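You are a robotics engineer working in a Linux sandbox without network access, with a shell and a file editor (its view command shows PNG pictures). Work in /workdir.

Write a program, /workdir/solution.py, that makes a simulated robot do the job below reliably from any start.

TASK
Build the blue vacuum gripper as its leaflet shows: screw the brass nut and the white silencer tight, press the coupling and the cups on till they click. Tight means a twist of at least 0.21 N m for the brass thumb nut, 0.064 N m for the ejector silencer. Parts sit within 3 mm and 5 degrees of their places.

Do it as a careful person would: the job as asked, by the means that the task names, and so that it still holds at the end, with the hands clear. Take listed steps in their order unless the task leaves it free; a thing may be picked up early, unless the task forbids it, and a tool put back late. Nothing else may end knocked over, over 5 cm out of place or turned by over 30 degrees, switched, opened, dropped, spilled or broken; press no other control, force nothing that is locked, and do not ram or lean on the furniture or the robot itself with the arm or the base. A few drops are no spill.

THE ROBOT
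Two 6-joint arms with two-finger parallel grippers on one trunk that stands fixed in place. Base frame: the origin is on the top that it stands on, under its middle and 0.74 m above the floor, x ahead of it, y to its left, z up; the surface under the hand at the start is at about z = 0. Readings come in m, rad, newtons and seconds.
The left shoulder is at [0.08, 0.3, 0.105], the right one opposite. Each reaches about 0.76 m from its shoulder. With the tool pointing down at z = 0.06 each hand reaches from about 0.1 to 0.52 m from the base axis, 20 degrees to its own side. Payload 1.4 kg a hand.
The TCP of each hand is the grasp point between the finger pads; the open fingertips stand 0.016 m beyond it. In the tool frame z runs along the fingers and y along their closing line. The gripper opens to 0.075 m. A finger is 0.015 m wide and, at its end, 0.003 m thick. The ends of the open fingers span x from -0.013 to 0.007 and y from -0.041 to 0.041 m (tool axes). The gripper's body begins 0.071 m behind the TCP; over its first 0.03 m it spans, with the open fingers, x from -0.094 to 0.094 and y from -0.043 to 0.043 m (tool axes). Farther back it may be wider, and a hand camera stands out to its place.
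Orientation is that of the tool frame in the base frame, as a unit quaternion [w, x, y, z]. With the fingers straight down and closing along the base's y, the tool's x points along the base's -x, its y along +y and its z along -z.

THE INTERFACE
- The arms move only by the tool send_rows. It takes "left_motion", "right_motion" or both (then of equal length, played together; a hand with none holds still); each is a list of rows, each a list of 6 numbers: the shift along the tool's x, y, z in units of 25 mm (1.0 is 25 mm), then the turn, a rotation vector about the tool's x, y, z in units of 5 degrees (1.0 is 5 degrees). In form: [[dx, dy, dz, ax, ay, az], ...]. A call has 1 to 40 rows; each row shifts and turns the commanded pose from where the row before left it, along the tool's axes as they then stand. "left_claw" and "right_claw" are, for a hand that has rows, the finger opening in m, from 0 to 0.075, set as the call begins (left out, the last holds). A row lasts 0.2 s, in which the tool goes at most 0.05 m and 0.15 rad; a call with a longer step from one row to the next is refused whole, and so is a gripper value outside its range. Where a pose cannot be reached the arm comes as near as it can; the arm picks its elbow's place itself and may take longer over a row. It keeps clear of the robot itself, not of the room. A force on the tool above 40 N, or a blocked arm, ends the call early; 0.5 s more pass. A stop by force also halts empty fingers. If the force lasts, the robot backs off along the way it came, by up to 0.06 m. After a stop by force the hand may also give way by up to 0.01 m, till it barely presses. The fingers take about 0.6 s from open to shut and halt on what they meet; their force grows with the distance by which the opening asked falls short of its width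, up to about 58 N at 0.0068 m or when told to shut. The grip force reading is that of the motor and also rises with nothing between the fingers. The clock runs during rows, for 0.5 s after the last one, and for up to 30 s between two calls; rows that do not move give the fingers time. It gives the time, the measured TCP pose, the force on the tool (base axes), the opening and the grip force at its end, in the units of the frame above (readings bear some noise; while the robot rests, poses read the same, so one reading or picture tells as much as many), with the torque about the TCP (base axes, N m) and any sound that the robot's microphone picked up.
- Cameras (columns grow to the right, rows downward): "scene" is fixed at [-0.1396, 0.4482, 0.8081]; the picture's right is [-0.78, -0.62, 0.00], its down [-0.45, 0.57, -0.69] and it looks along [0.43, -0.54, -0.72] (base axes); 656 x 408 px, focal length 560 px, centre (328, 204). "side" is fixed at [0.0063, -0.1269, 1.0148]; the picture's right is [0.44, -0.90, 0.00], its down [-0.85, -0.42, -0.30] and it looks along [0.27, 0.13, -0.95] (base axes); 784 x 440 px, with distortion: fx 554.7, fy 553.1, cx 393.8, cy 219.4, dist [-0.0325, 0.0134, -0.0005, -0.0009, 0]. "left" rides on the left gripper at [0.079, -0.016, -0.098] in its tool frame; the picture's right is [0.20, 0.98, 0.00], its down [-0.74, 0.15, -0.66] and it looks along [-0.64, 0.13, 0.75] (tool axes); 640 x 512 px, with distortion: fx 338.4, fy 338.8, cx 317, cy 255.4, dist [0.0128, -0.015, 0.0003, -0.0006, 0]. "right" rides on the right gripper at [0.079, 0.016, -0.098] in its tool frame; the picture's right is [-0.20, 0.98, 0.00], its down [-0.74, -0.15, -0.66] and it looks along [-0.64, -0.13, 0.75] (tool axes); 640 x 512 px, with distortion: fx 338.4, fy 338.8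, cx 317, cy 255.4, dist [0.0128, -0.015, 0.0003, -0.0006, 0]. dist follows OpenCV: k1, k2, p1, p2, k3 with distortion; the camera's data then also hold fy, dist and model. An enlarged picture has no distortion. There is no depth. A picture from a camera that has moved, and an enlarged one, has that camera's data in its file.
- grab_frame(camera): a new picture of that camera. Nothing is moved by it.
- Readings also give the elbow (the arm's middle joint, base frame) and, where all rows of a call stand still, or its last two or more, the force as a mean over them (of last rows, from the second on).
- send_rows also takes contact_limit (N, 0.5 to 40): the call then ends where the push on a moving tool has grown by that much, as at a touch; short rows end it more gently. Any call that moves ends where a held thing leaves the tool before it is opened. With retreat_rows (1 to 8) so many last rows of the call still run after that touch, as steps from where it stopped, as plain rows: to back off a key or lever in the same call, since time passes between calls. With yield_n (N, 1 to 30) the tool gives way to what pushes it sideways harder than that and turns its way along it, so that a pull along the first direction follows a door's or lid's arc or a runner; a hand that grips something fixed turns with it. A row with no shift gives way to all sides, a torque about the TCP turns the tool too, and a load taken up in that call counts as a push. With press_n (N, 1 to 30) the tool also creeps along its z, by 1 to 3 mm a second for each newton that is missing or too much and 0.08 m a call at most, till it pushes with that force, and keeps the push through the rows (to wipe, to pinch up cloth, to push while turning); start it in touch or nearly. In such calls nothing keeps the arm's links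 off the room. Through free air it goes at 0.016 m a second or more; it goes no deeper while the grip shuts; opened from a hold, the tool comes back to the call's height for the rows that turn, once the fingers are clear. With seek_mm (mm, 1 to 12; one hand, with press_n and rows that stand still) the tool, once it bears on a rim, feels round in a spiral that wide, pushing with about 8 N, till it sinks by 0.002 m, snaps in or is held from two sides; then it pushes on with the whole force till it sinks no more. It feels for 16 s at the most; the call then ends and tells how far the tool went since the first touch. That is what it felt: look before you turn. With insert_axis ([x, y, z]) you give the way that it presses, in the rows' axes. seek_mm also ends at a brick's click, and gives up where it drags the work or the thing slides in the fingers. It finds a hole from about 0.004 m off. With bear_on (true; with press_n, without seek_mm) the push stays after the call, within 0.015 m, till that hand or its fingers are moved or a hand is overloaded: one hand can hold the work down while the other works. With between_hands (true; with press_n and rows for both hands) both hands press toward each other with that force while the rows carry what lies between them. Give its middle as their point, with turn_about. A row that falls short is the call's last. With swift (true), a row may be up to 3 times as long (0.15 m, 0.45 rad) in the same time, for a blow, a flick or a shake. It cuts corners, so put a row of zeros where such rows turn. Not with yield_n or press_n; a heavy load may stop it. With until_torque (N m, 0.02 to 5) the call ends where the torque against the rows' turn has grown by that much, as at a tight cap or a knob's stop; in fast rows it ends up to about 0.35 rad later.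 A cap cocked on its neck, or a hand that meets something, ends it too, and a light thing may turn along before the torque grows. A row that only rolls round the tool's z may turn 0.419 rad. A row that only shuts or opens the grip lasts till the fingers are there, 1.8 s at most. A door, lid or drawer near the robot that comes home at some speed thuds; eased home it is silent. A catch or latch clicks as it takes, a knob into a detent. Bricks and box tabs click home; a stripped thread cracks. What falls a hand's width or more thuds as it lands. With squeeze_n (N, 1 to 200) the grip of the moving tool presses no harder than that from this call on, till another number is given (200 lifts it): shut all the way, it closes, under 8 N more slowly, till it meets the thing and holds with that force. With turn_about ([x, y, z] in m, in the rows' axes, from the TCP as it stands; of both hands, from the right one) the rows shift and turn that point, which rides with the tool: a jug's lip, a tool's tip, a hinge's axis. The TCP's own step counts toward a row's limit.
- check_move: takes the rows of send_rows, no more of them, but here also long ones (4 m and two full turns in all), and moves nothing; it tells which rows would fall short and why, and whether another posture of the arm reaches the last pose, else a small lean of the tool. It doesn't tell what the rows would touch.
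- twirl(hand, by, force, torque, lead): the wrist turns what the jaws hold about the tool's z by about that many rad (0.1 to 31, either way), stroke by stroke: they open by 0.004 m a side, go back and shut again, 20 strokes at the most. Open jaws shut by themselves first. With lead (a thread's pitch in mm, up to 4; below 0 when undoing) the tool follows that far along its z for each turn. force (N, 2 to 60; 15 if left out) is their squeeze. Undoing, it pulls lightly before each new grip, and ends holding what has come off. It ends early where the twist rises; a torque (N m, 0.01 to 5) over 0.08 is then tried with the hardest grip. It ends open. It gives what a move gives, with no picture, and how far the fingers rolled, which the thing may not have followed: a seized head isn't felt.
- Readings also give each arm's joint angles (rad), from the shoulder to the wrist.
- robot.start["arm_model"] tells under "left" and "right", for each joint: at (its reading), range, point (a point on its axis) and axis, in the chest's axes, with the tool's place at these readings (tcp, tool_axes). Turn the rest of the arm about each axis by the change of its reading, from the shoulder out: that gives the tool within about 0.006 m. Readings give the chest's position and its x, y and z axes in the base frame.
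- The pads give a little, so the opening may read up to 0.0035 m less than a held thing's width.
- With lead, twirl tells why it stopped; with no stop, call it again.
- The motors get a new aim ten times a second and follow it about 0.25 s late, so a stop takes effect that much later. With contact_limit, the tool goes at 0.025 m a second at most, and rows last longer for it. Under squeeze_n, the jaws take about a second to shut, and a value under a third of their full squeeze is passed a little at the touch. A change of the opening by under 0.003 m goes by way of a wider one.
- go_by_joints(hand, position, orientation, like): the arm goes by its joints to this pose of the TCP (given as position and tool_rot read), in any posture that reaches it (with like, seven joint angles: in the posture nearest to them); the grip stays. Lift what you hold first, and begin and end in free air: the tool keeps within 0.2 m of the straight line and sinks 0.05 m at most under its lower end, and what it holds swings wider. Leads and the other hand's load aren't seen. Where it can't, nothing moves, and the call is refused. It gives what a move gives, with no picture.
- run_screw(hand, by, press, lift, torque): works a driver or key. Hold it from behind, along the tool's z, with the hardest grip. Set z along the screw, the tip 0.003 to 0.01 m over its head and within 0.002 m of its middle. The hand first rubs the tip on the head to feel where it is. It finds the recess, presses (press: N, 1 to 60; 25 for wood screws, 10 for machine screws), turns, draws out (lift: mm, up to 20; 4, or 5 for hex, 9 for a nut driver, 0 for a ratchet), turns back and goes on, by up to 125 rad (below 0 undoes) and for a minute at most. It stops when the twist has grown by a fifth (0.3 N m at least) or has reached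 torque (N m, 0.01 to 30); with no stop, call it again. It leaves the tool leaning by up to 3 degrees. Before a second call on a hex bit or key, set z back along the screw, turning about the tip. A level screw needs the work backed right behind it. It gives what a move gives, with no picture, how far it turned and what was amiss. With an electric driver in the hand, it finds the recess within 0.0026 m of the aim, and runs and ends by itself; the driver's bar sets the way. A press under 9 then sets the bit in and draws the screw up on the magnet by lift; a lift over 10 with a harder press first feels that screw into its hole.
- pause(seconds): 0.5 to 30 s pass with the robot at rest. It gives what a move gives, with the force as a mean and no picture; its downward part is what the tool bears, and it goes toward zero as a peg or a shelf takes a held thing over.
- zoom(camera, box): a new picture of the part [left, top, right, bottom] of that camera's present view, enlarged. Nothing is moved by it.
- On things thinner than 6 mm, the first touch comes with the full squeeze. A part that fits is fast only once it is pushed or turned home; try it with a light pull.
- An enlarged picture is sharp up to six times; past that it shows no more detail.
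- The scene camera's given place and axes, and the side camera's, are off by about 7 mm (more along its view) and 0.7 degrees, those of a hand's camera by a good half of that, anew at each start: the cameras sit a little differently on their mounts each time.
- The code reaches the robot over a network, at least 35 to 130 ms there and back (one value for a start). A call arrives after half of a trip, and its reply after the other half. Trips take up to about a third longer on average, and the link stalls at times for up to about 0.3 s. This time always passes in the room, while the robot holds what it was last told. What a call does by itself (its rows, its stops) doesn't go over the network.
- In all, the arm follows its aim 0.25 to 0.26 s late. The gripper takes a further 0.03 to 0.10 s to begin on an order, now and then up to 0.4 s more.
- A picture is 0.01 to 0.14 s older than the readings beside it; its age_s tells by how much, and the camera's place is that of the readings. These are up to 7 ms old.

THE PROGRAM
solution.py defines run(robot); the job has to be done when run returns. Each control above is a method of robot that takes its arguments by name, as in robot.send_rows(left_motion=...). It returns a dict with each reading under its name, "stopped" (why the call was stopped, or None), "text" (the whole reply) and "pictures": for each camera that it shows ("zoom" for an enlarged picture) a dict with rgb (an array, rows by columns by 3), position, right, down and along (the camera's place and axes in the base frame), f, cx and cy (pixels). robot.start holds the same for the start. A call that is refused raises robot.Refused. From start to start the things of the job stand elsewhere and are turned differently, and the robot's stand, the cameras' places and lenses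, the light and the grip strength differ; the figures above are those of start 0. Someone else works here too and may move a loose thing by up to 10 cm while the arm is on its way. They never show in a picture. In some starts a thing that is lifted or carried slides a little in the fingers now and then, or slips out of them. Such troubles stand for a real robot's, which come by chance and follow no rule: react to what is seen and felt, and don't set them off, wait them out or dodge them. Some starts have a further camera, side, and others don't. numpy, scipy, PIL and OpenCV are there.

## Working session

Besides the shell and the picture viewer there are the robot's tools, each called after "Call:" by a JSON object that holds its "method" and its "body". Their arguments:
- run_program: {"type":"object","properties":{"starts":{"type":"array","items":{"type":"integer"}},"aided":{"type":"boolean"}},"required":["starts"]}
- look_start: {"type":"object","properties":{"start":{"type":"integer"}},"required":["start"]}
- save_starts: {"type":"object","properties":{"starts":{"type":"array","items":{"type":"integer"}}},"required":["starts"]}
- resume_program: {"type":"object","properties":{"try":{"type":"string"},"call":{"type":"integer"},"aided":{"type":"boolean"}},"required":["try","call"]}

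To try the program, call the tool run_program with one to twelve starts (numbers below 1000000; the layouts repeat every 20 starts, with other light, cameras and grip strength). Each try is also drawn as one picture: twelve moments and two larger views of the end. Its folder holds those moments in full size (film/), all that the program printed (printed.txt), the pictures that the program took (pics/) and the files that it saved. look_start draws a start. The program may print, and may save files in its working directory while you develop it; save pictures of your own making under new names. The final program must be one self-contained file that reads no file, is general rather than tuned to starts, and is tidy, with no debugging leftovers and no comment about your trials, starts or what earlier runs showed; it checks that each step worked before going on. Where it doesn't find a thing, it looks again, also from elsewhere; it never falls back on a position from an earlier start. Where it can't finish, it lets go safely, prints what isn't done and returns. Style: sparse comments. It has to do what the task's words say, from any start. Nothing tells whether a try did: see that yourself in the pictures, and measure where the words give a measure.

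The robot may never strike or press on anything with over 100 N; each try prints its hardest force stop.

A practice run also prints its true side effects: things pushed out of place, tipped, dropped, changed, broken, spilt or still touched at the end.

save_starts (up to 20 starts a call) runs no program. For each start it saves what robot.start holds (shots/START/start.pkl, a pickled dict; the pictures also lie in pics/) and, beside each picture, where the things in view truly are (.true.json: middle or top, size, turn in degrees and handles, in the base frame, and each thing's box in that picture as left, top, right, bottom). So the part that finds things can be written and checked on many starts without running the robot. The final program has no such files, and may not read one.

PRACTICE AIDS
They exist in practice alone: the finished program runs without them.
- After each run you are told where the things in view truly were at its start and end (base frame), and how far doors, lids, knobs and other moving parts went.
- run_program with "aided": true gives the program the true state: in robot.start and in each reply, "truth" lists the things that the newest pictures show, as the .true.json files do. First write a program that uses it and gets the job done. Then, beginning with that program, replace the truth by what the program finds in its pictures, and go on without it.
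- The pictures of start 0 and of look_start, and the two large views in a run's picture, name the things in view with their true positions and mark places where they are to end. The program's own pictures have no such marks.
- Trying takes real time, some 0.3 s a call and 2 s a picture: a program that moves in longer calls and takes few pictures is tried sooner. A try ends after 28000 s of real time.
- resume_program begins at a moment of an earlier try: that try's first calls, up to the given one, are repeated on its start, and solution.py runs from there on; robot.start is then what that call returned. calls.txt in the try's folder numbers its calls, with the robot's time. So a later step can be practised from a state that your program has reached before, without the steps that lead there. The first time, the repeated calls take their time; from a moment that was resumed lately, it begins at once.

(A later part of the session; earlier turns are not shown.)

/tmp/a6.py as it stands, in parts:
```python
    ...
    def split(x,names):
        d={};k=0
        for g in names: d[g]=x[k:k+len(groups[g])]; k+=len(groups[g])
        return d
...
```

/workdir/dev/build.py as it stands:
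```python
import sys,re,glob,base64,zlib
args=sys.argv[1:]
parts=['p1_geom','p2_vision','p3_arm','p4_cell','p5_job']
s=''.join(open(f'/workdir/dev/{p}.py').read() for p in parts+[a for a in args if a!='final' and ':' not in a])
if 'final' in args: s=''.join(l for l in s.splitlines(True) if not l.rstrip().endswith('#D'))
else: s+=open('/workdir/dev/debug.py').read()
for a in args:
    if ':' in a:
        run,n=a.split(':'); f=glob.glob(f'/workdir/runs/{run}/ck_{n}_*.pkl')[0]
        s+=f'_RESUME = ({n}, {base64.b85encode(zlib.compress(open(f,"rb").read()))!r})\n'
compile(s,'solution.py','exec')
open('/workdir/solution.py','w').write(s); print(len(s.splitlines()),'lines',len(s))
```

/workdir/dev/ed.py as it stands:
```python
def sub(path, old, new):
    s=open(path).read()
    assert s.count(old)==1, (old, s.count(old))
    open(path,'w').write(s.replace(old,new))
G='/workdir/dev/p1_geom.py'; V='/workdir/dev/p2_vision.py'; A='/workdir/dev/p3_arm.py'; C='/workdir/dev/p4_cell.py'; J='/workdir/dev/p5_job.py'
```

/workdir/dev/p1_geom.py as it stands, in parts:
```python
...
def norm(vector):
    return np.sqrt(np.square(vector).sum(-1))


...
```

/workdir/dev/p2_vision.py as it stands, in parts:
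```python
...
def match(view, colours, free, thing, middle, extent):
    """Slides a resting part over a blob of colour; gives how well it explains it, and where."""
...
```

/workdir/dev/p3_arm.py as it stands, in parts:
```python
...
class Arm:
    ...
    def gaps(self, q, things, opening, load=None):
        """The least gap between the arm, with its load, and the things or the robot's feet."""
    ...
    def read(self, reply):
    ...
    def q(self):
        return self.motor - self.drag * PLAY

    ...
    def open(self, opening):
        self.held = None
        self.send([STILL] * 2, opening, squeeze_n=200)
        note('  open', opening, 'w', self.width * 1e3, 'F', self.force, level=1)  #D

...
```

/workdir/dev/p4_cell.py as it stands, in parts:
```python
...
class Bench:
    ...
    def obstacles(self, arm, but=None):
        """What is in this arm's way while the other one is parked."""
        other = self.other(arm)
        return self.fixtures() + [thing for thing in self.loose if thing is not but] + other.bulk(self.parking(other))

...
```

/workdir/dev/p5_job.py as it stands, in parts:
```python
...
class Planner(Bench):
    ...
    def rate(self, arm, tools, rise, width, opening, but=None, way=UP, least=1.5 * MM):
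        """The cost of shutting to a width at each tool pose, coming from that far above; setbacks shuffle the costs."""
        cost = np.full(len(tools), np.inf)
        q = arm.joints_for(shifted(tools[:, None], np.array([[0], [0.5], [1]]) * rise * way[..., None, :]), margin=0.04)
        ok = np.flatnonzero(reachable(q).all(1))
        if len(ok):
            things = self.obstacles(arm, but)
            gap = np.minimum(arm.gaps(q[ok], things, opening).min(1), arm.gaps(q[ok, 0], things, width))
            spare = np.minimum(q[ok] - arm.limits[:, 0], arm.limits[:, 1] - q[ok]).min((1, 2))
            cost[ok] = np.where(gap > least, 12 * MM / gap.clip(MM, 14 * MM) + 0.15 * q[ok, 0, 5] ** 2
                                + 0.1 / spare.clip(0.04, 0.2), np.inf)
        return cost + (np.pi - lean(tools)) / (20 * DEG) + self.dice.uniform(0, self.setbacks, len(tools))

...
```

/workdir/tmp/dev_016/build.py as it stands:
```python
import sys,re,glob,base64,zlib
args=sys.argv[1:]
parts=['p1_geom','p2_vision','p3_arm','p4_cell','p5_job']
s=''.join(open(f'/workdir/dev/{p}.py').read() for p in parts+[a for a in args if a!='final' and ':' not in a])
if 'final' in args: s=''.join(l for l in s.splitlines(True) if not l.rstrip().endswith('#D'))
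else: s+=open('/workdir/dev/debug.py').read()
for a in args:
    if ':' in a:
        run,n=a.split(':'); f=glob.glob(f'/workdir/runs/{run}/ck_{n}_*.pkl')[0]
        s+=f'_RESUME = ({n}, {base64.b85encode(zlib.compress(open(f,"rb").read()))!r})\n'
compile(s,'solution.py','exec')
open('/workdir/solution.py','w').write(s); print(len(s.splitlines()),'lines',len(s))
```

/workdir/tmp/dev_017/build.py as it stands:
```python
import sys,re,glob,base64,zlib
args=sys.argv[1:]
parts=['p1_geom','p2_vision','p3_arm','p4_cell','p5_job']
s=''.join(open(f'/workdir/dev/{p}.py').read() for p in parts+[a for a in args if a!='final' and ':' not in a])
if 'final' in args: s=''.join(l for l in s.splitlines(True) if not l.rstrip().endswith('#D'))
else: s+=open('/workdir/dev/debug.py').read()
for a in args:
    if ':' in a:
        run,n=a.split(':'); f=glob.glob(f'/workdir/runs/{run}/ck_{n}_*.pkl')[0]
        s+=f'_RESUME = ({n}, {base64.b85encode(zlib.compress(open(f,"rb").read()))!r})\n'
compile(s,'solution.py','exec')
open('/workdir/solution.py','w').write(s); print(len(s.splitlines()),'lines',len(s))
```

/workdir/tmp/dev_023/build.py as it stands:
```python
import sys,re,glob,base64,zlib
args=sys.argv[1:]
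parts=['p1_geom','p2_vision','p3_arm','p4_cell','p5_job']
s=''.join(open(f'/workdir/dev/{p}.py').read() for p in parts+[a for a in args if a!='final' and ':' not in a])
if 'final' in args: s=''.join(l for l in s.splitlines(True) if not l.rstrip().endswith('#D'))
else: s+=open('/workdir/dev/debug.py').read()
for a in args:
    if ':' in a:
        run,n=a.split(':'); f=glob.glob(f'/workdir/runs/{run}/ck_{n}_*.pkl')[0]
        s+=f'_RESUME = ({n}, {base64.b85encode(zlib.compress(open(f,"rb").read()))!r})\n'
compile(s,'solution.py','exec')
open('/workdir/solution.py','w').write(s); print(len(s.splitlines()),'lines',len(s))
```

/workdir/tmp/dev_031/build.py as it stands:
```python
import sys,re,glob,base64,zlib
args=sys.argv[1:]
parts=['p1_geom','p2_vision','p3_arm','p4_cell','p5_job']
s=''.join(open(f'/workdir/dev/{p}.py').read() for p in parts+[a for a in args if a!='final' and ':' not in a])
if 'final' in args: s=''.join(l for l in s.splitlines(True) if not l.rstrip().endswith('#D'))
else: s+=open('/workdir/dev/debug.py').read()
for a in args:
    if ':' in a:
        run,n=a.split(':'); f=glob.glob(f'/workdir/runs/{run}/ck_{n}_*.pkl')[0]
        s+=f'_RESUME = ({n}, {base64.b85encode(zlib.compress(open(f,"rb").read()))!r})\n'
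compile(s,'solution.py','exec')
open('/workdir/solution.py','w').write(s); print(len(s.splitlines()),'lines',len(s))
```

```bash
cd /workdir && python - <<'E'
exec(open('/workdir/dev/ed.py').read())
sub(J,'''            things = self.obstacles(arm, but)
            gap = np.minimum(arm.gaps(q[ok], things, opening).min(1), arm.gaps(q[ok, 0], things, width))
''','''            gap = np.minimum(arm.gaps(q[ok], self.obstacles(arm, but), opening).min(1),
                             arm.gaps(q[ok, 0], [thing for thing in self.loose if thing is not but], width))
''')
E
python dev/build.py; for s in 320 332 337; do echo == $s; grep -E "TROUBLE|PLAN|askew|part plate|DROP|held plate|shut" runs/035_start$s/log.txt | awk -F'[][]' '{print}' | sed -E 's/askew \[[^]]*\]/askew/' | tail -n +9 | cut -c1-170 | tail -32; done
```

```text
2133 lines 109662
== 320
[218 #119] PLAN plate direct [ 413.3 -281.5    3.6]mm right 5.3 tilt 0 None
[229 #123] part plate [0.02, 0.01, 0.01] 4 [ 418.4 -276.4   -0.9]mm [5.  5.1 0.  0.1 0.1 1.4]
[229 #124] TROUBLE the plate is not where it was seen
[242 #129] PLAN plate direct [ 432.3 -203.4    4.5]mm right 6.2 tilt 0 None
[250 #132] part plate [0.25, 0.96] 216 [ 425.8 -200.5   -0.2]mm [-6.5  2.9 -0.2 -4.3  6.6 75.5]
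  [260 #137]   shut 28 w 55.7 28.6 F [-2.  -0.6  0. ]
[262 #139] held plate [0.93, 0.93, 0.93] 2 195 [ 1.2  0.1 19.7]mm [ 0.8  0.1 -0.1 -0.9 -0.5 -2.2] axis [-2.5 -0.9]
[264 #140] DROP plate [ 420.9 -189.8   66.5]mm body [340.  -55.5  44.2]mm
  [269 #142]   shut 28 w 0.1 14.5 F [ 0.5  -0.35 -1.16]
  [270 #143]   shut 28 w 0.1 15.2 F [-0.23 -0.47 -1.09]
  [272 #144]   shut 28 w 0.1 14.4 F [-0.29 -0.48 -1.18]
[272 #144] TROUBLE the held thing left the tool
[275 #147] PLAN plate direct [ 425.8 -186.2    4.6]mm right 9.7 tilt 20 None
[285 #150] part plate [0.98] 187 [ 427.3 -184.9   -0. ]mm [ 1.6  1.3 -0.2 -4.8  3.1 -1.8]
  [295 #155]   shut 28 w 55.7 28.7 F [-1.8 -0.1  0. ]
[296 #157] held plate [0.8, 0.8, 0.8] 2 171 [ 4.3  0.1 19.2]mm [-0.4  0.1  0.5  0.2 -5.1  1.9] axis [-341.1   -0.5]
[305 #158] TROUBLE the right arm was stopped: stopped in row 14 (right hand): the held thing left the tool; the commanded pose is now the measured one
[310 #162] PLAN plate direct [ 404.4 -263.1    3.6]mm right 6.6 tilt 0 None
[316 #165] part plate [0.96] 224 [ 405.2 -262.2    0.2]mm [ 0.8  0.8  1.1 -3.7  5.9 -1.2]
  [324 #169]   shut 28 w 55.9 28.4 F [-0.8 -0.5  1.9]
[325 #171] held plate [0.91, 0.91, 0.91] 2 193 [-0.2  0.1 20.2]mm [-0.5  0.1  0.2 -0.4 -2.4 -1.7] axis [ 4.7 -0.4]
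[330 #173] TROUBLE the right arm was stopped: stopped in row 14 (right hand): the held thing left the tool; the commanded pose is now the measured one
[341 #177] askew [393.5 -87.   46.6]mm 40
[341 #177] TROUBLE no hand can take the plate
[371 #180] TROUBLE no hand can take the plate
[388 #182] TROUBLE no hand can take the plate
[410 #186] askew [ 397.  -103.3   46.9]mm 43
[410 #186] TROUBLE no hand can take the plate
[437 #189] TROUBLE no hand can take the plate
== 332
[374 #173] askew [ 292.  -234.3   24.2]mm 21
[397 #175] askew [ 307.2 -180.1   33.6]mm 31
[428 #180] askew [ 311.9 -195.1   34.7]mm 35
[428 #180] PLAN plate direct [ 311.9 -195.1   34.7]mm right 14.2 tilt 13 None
[446 #183] part plate [0.09, 0.11, 0.07] 25 [ 308.  -188.1   30.3]mm [-1.6  6.1 -0.8  1.9 21.8 90.2]
[446 #184] askew [ 243.9 -169.    92.7]mm 37
[446 #184] TROUBLE the plate is not where it was seen
[473 #186] askew [ 296.9 -184.8   33.4]mm 33
[490 #188] askew [ 314.2 -196.8    6.2]mm 24
[517 #193] askew [ 332.6 -233.4   21.1]mm 28
[517 #193] PLAN plate direct [ 332.6 -233.4   21.1]mm right 10.2 tilt 14 None
[534 #197] part plate [0.08, 0.1, 0.1] 20 [ 333.7 -234.5   19.5]mm [   3.1   -1.8    2.4   13.     2.1 -120.4]
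[534 #198] askew [ 320.7 -166.2   40.2]mm 37
[534 #198] TROUBLE the plate is not where it was seen
[555 #200] askew [ 321.1 -185.7    4.6]mm 23
[589 #206] askew [ 305.  -186.    21.9]mm 24
[619 #209] askew [ 321.6 -209.6   26.4]mm 33
[619 #209] PLAN plate direct [ 321.6 -209.6   26.4]mm right 9.6 tilt 3 None
[639 #212] part plate [0.05, 0.06, 0.05] 14 [ 319.8 -208.6   24.8]mm [  0.5   0.1   2.1   9.2  -3.  124.4]
[639 #213] askew [ 256.9 -161.    88.5]mm 31
[639 #213] TROUBLE the plate is not where it was seen
[665 #215] askew [ 307.6 -178.4   17.1]mm 24
[682 #217] askew [ 276.3 -182.1   62.8]mm 4
[714 #223] askew [ 327.5 -178.8    4.8]mm 21
[741 #227] askew [ 318.5 -175.9   -0.2]mm 2
[868 #253] TROUBLE the plate was not found
[956 #281] askew [ 327.3 -182.4   27.3]mm 35
[956 #281] PLAN plate direct [ 327.3 -182.4   27.3]mm right 15 tilt 5 None
[970 #283] part plate [0.02, 0.06, 0.03] 13 [ 330.2 -182.5   26.1]mm [  5.4  -1.    2.5  25.1 -25.  122.4]
[970 #284] TROUBLE the plate is not where it was seen
[1093 #320] askew [ 323.7 -176.5    0.9]mm 6
[1124 #323] TROUBLE the plate was not found
== 337
[232 #118] PLAN plate direct [ 327.  -260.7    6.7]mm right 5.2 tilt 0 None
[238 #122] part plate [0.84] 195 [ 330.1 -257.6    1.8]mm [ 3.1  3.2 -0.4  4.   2.  -4.2]
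  [244 #126]   shut 28 w 55.9 29.8 F [ 0.6 -0.9  1.8]
[245 #128] held plate [0.71, 0.71, 0.71] 2 158 [ 0.5  0.2 17.9]mm [-0.   0.2 -0.2  2.4 -4.2 -0.8] axis [4.2 2.4]
[251 #129] DROP plate [ 336.  -161.1   93.5]mm body [340.5 -56.3  44.3]mm
  [256 #131]   shut 28 w 0 17.1 F [-1.9 -1.1 -1.4]
  [257 #132]   shut 28 w 0 16.5 F [-2.1 -1.4 -1.7]
  [258 #133]   shut 28 w 0 17 F [-2.2 -1.4 -1.7]
[258 #133] TROUBLE the held thing left the tool
[360 #165] askew [ 343.  -158.8  100.4]mm 40
[405 #175] TROUBLE the plate was not found
[507 #208] askew [ 417.1 -194.4   42.5]mm 41
[537 #216] TROUBLE the plate was not found
[689 #260] TROUBLE the plate was not found
```

```bash
cd /workdir && cat dev/at.py; python dev/at.py 3 035_start332:180,183,193,197,281,283 035_start337:165,208 035_start320:186
```

```text
# at.py cols run:call[,call..] ... -> sheet of the pictures taken at those calls
import sys,re,glob,cv2,numpy as np
TAG={'observe':'observe','part':'part','held':'held','body':'body','INSPECT':'fitted'}
def index(run):
    out={}; k={}
    for l in open(f'/workdir/runs/{run}/log.txt'):
        m=re.match(r'\[(\d+) #(\d+)\] (\w+)',l)
        if m and m[3] in TAG:
            t=TAG[m[3]]; fs=sorted(glob.glob(f'/workdir/runs/{run}/v*_{t}.jpg')); i=k.get(t,0); k[t]=i+1
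            if i<len(fs): out.setdefault(int(m[2]),fs[i])
    return out
if __name__=='__main__':
    ims=[]
    for a in sys.argv[2:]:
        run,calls=a.split(':'); ix=index(run)
        for c in calls.split(','):
            c=min((k for k in ix if k>=int(c))); ims.append(cv2.resize(cv2.imread(ix[c]),(640,512)))
    n=int(sys.argv[1])
    while len(ims)%n: ims.append(0*ims[0])
    cv2.imwrite('/tmp/v.png',np.vstack([np.hstack(ims[k:k+n]) for k in range(0,len(ims),n)]))
```

View /tmp/v.png

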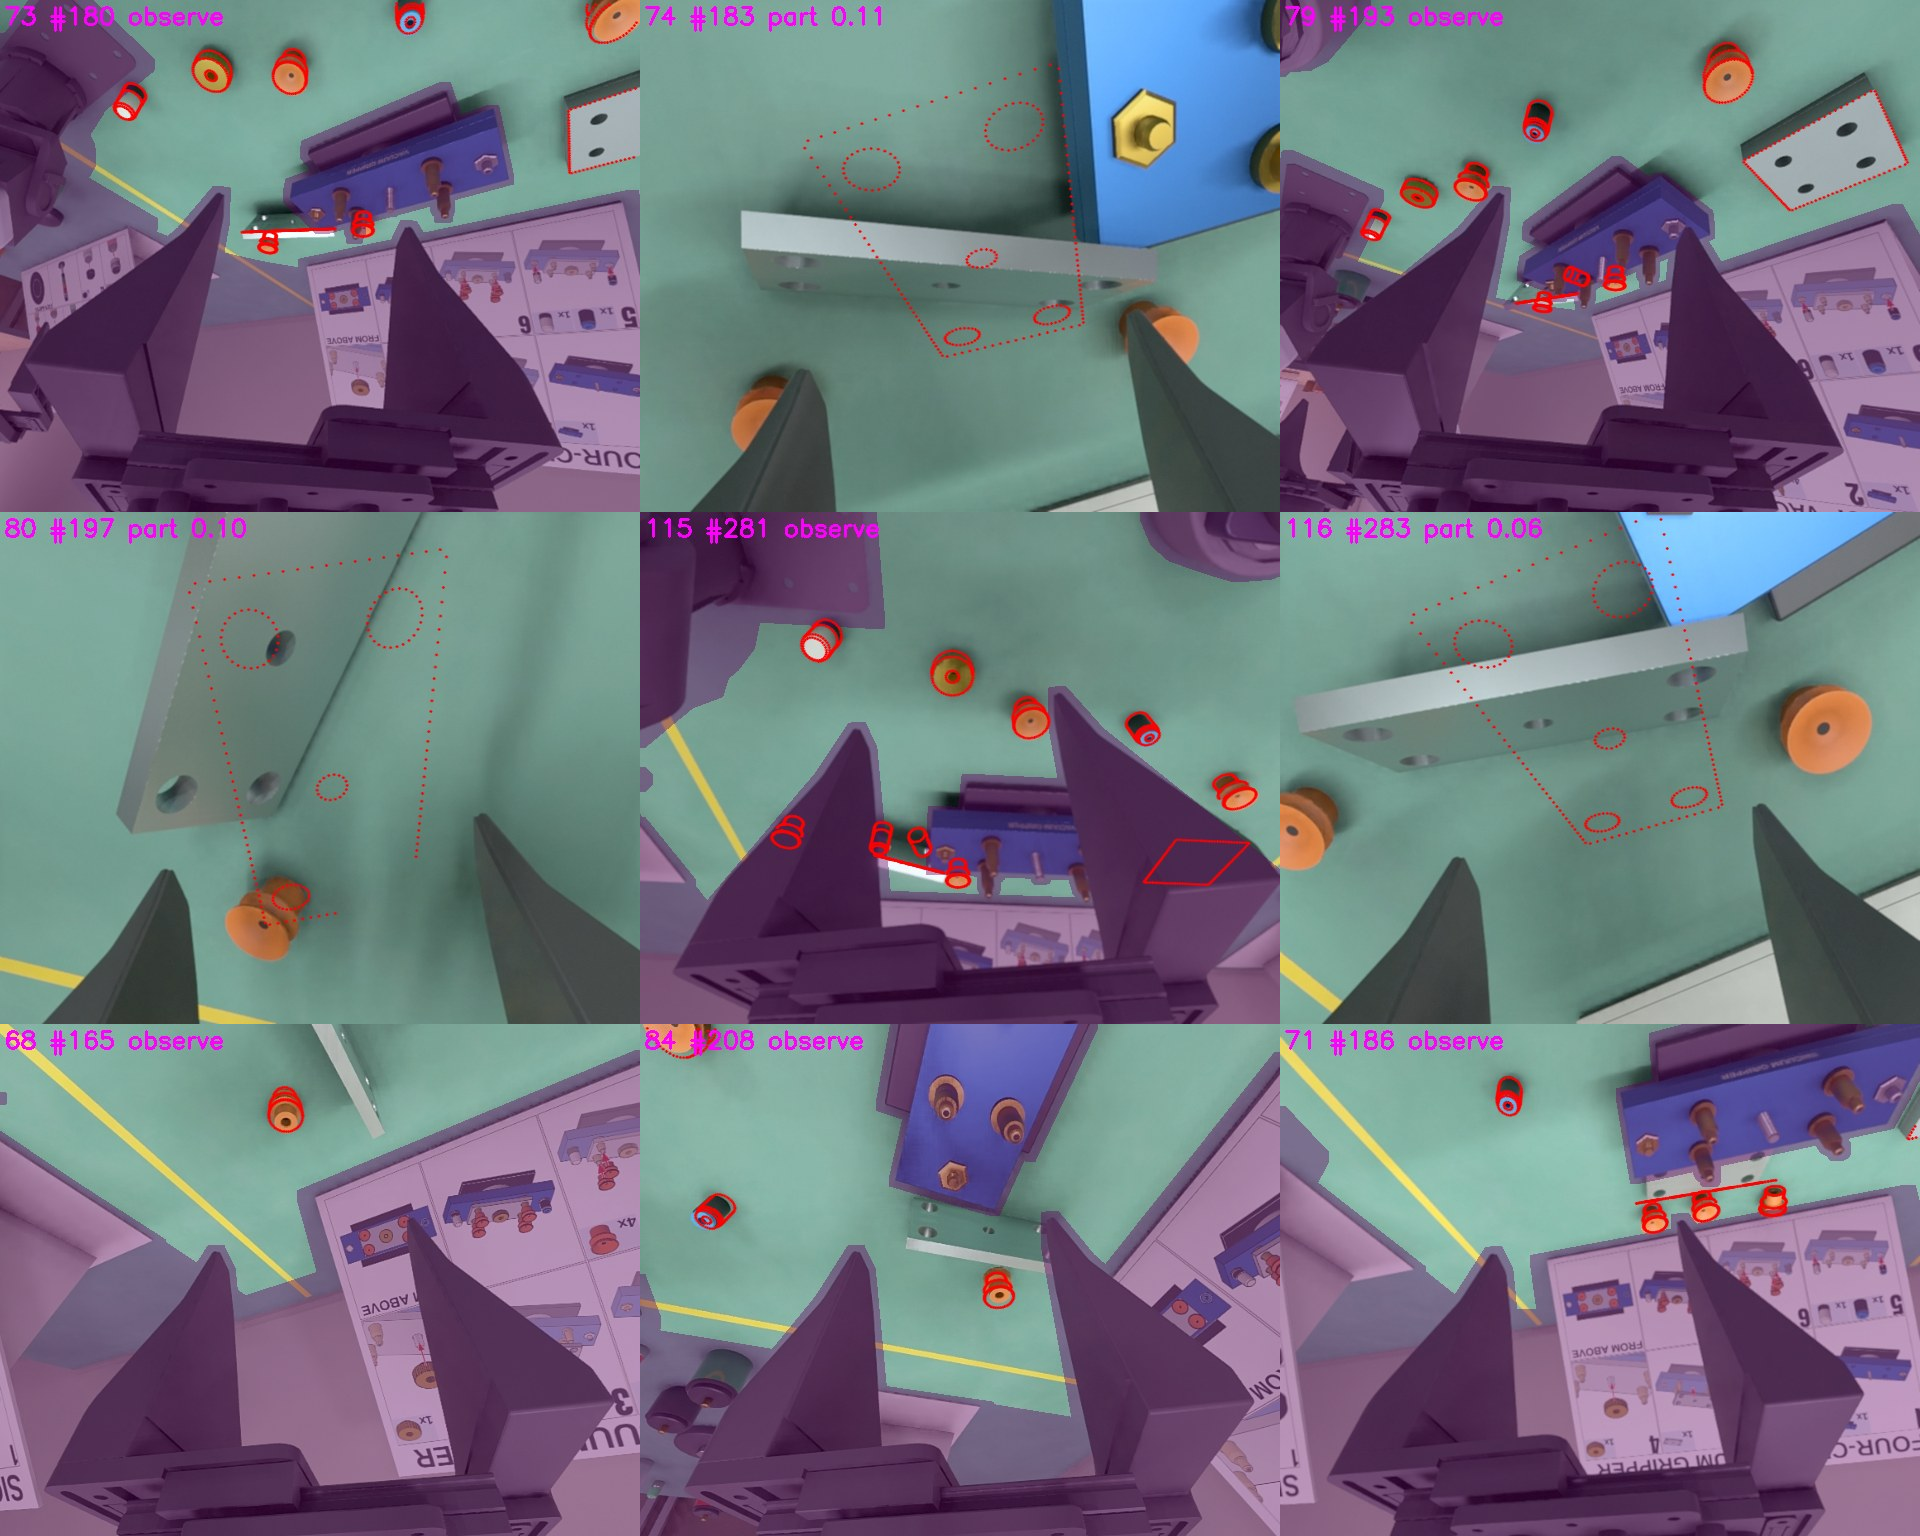

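```bash
cd /workdir && cat > dev/an/plates.py <<'E'
import glob,re,sys
rows=[]
for f in sorted(glob.glob('/workdir/runs/0[23]*_start*/log.txt')):
    L=open(f).read().split('\n'); run=f.split('/')[-2]
    cur=None
    for l in L:
        m=re.match(r'\s*\[(\d+) #(\d+)\] (.*)',l)
        if not m: continue
        t,s=int(m[1]),m[3]
        if s.startswith('PLAN'):
            if cur: rows.append(cur)
            cur=dict(run=run,name=s.split()[1],z=[],ev='',t=None,tilt=s.split('tilt')[1].split()[0])
        if not cur: continue
        if s.startswith('held'):
            v=re.search(r'\[([^]]*)\]mm',s)
            if v: cur['z'].append([float(x) for x in v[1].split()]); cur['t']=cur['t'] or t
        if s.startswith('DROP'): cur['ev']+='F'
        if s.startswith('TROUBLE') and ('left the tool' in s or 'slipped' in s): cur['ev']+=f'S({t-(cur["t"] or t)}s {re.findall("row [0-9]+",s)})'
    if cur: rows.append(cur)
import collections,numpy as np
c=collections.Counter((r['name'],'S' in r['ev']) for r in rows if 'F' not in r['ev'] and (r['z'] or r['ev']))
print(c)
for r in rows:
    if 'S' in r['ev'] and 'F' not in r['ev']: print(r['run'],r['name'],r['tilt'],r['z'][:1],r['ev'])
for n in ['plate','stem','nut','cup','silencer','coupling']:
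    R=[r for r in rows if r['name']==n and not r['ev'] and len(r['z'])>1]
    z=np.array([r['z'][0][2] for r in R]); d=np.array([np.subtract(r['z'][1],r['z'][0]) for r in R])
    print(n,len(R),'z',np.percentile(z,[0,10,50,90,100]),'slide',np.sort(np.linalg.norm(d,axis=1))[-8:].round(1))
E
python dev/an/plates.py
```

```text
Counter({('stem', False): 471, ('cup', False): 359, ('plate', False): 97, ('nut', False): 96, ('coupling', False): 87, ('silencer', False): 81, ('plate', True): 9, ('stem', True): 1, ('nut', True): 1})
026_start39 plate 0 [[-0.7, 0.2, 29.1]] S(4s ['row 1'])
027_start0 stem 0 [[30.4, 0.0, 6.0]] S(3s ['row 1'])
027_start7 nut 0 [[0.9, -0.1, 22.2]] S(3s ['row 8'])
030_start127 plate 0 [[1.1, -0.0, 16.4]] S(3s ['row 5'])
031_start145 plate 10 [[3.3, -0.0, 18.4]] S(3s ['row 11'])
033_start148 plate 0 [] S(0s ['row 3'])
034_start300 plate 10 [[2.5, 0.1, 20.2]] S(6s ['row 14'])
034_start304 plate 0 [[0.1, -0.1, 17.6]] S(3s ['row 7'])
035_start320 plate 20 [[4.3, 0.1, 19.2]] S(9s ['row 14'])
035_start320 plate 0 [[-0.2, 0.1, 20.2]] S(5s ['row 14'])
036_start162 plate 0 [[2.1, 0.1, 20.5]] S(3s ['row 5'])
plate 96 z [15.7  16.95 18.3  20.75 35.2 ] slide [0.3 0.3 0.3 0.3 0.4 0.4 2.7 3.9]
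stem 471 z [-2.8 34.9 38.3 39.7 44. ] slide [3.3 3.8 3.8 4.3 4.5 5.1 5.2 5.7]
nut 96 z [17.2  19.35 21.1  22.75 27.7 ] slide [0.6 0.7 0.7 0.8 0.9 1.8 2.  2.6]
cup 359 z [-0.9  25.7  27.8  29.22 34.6 ] slide [1.1 1.1 1.1 1.2 1.4 1.5 1.9 2.3]
silencer 81 z [13.4 25.7 27.4 28.6 30.9] slide [0.7 0.7 0.7 0.7 0.8 0.9 1.  1.2]
coupling 87 z [ 9.2  19.38 22.2  23.04 23.6 ] slide [0.6 0.7 0.7 1.  1.4 2.4 3.  4.1]
```

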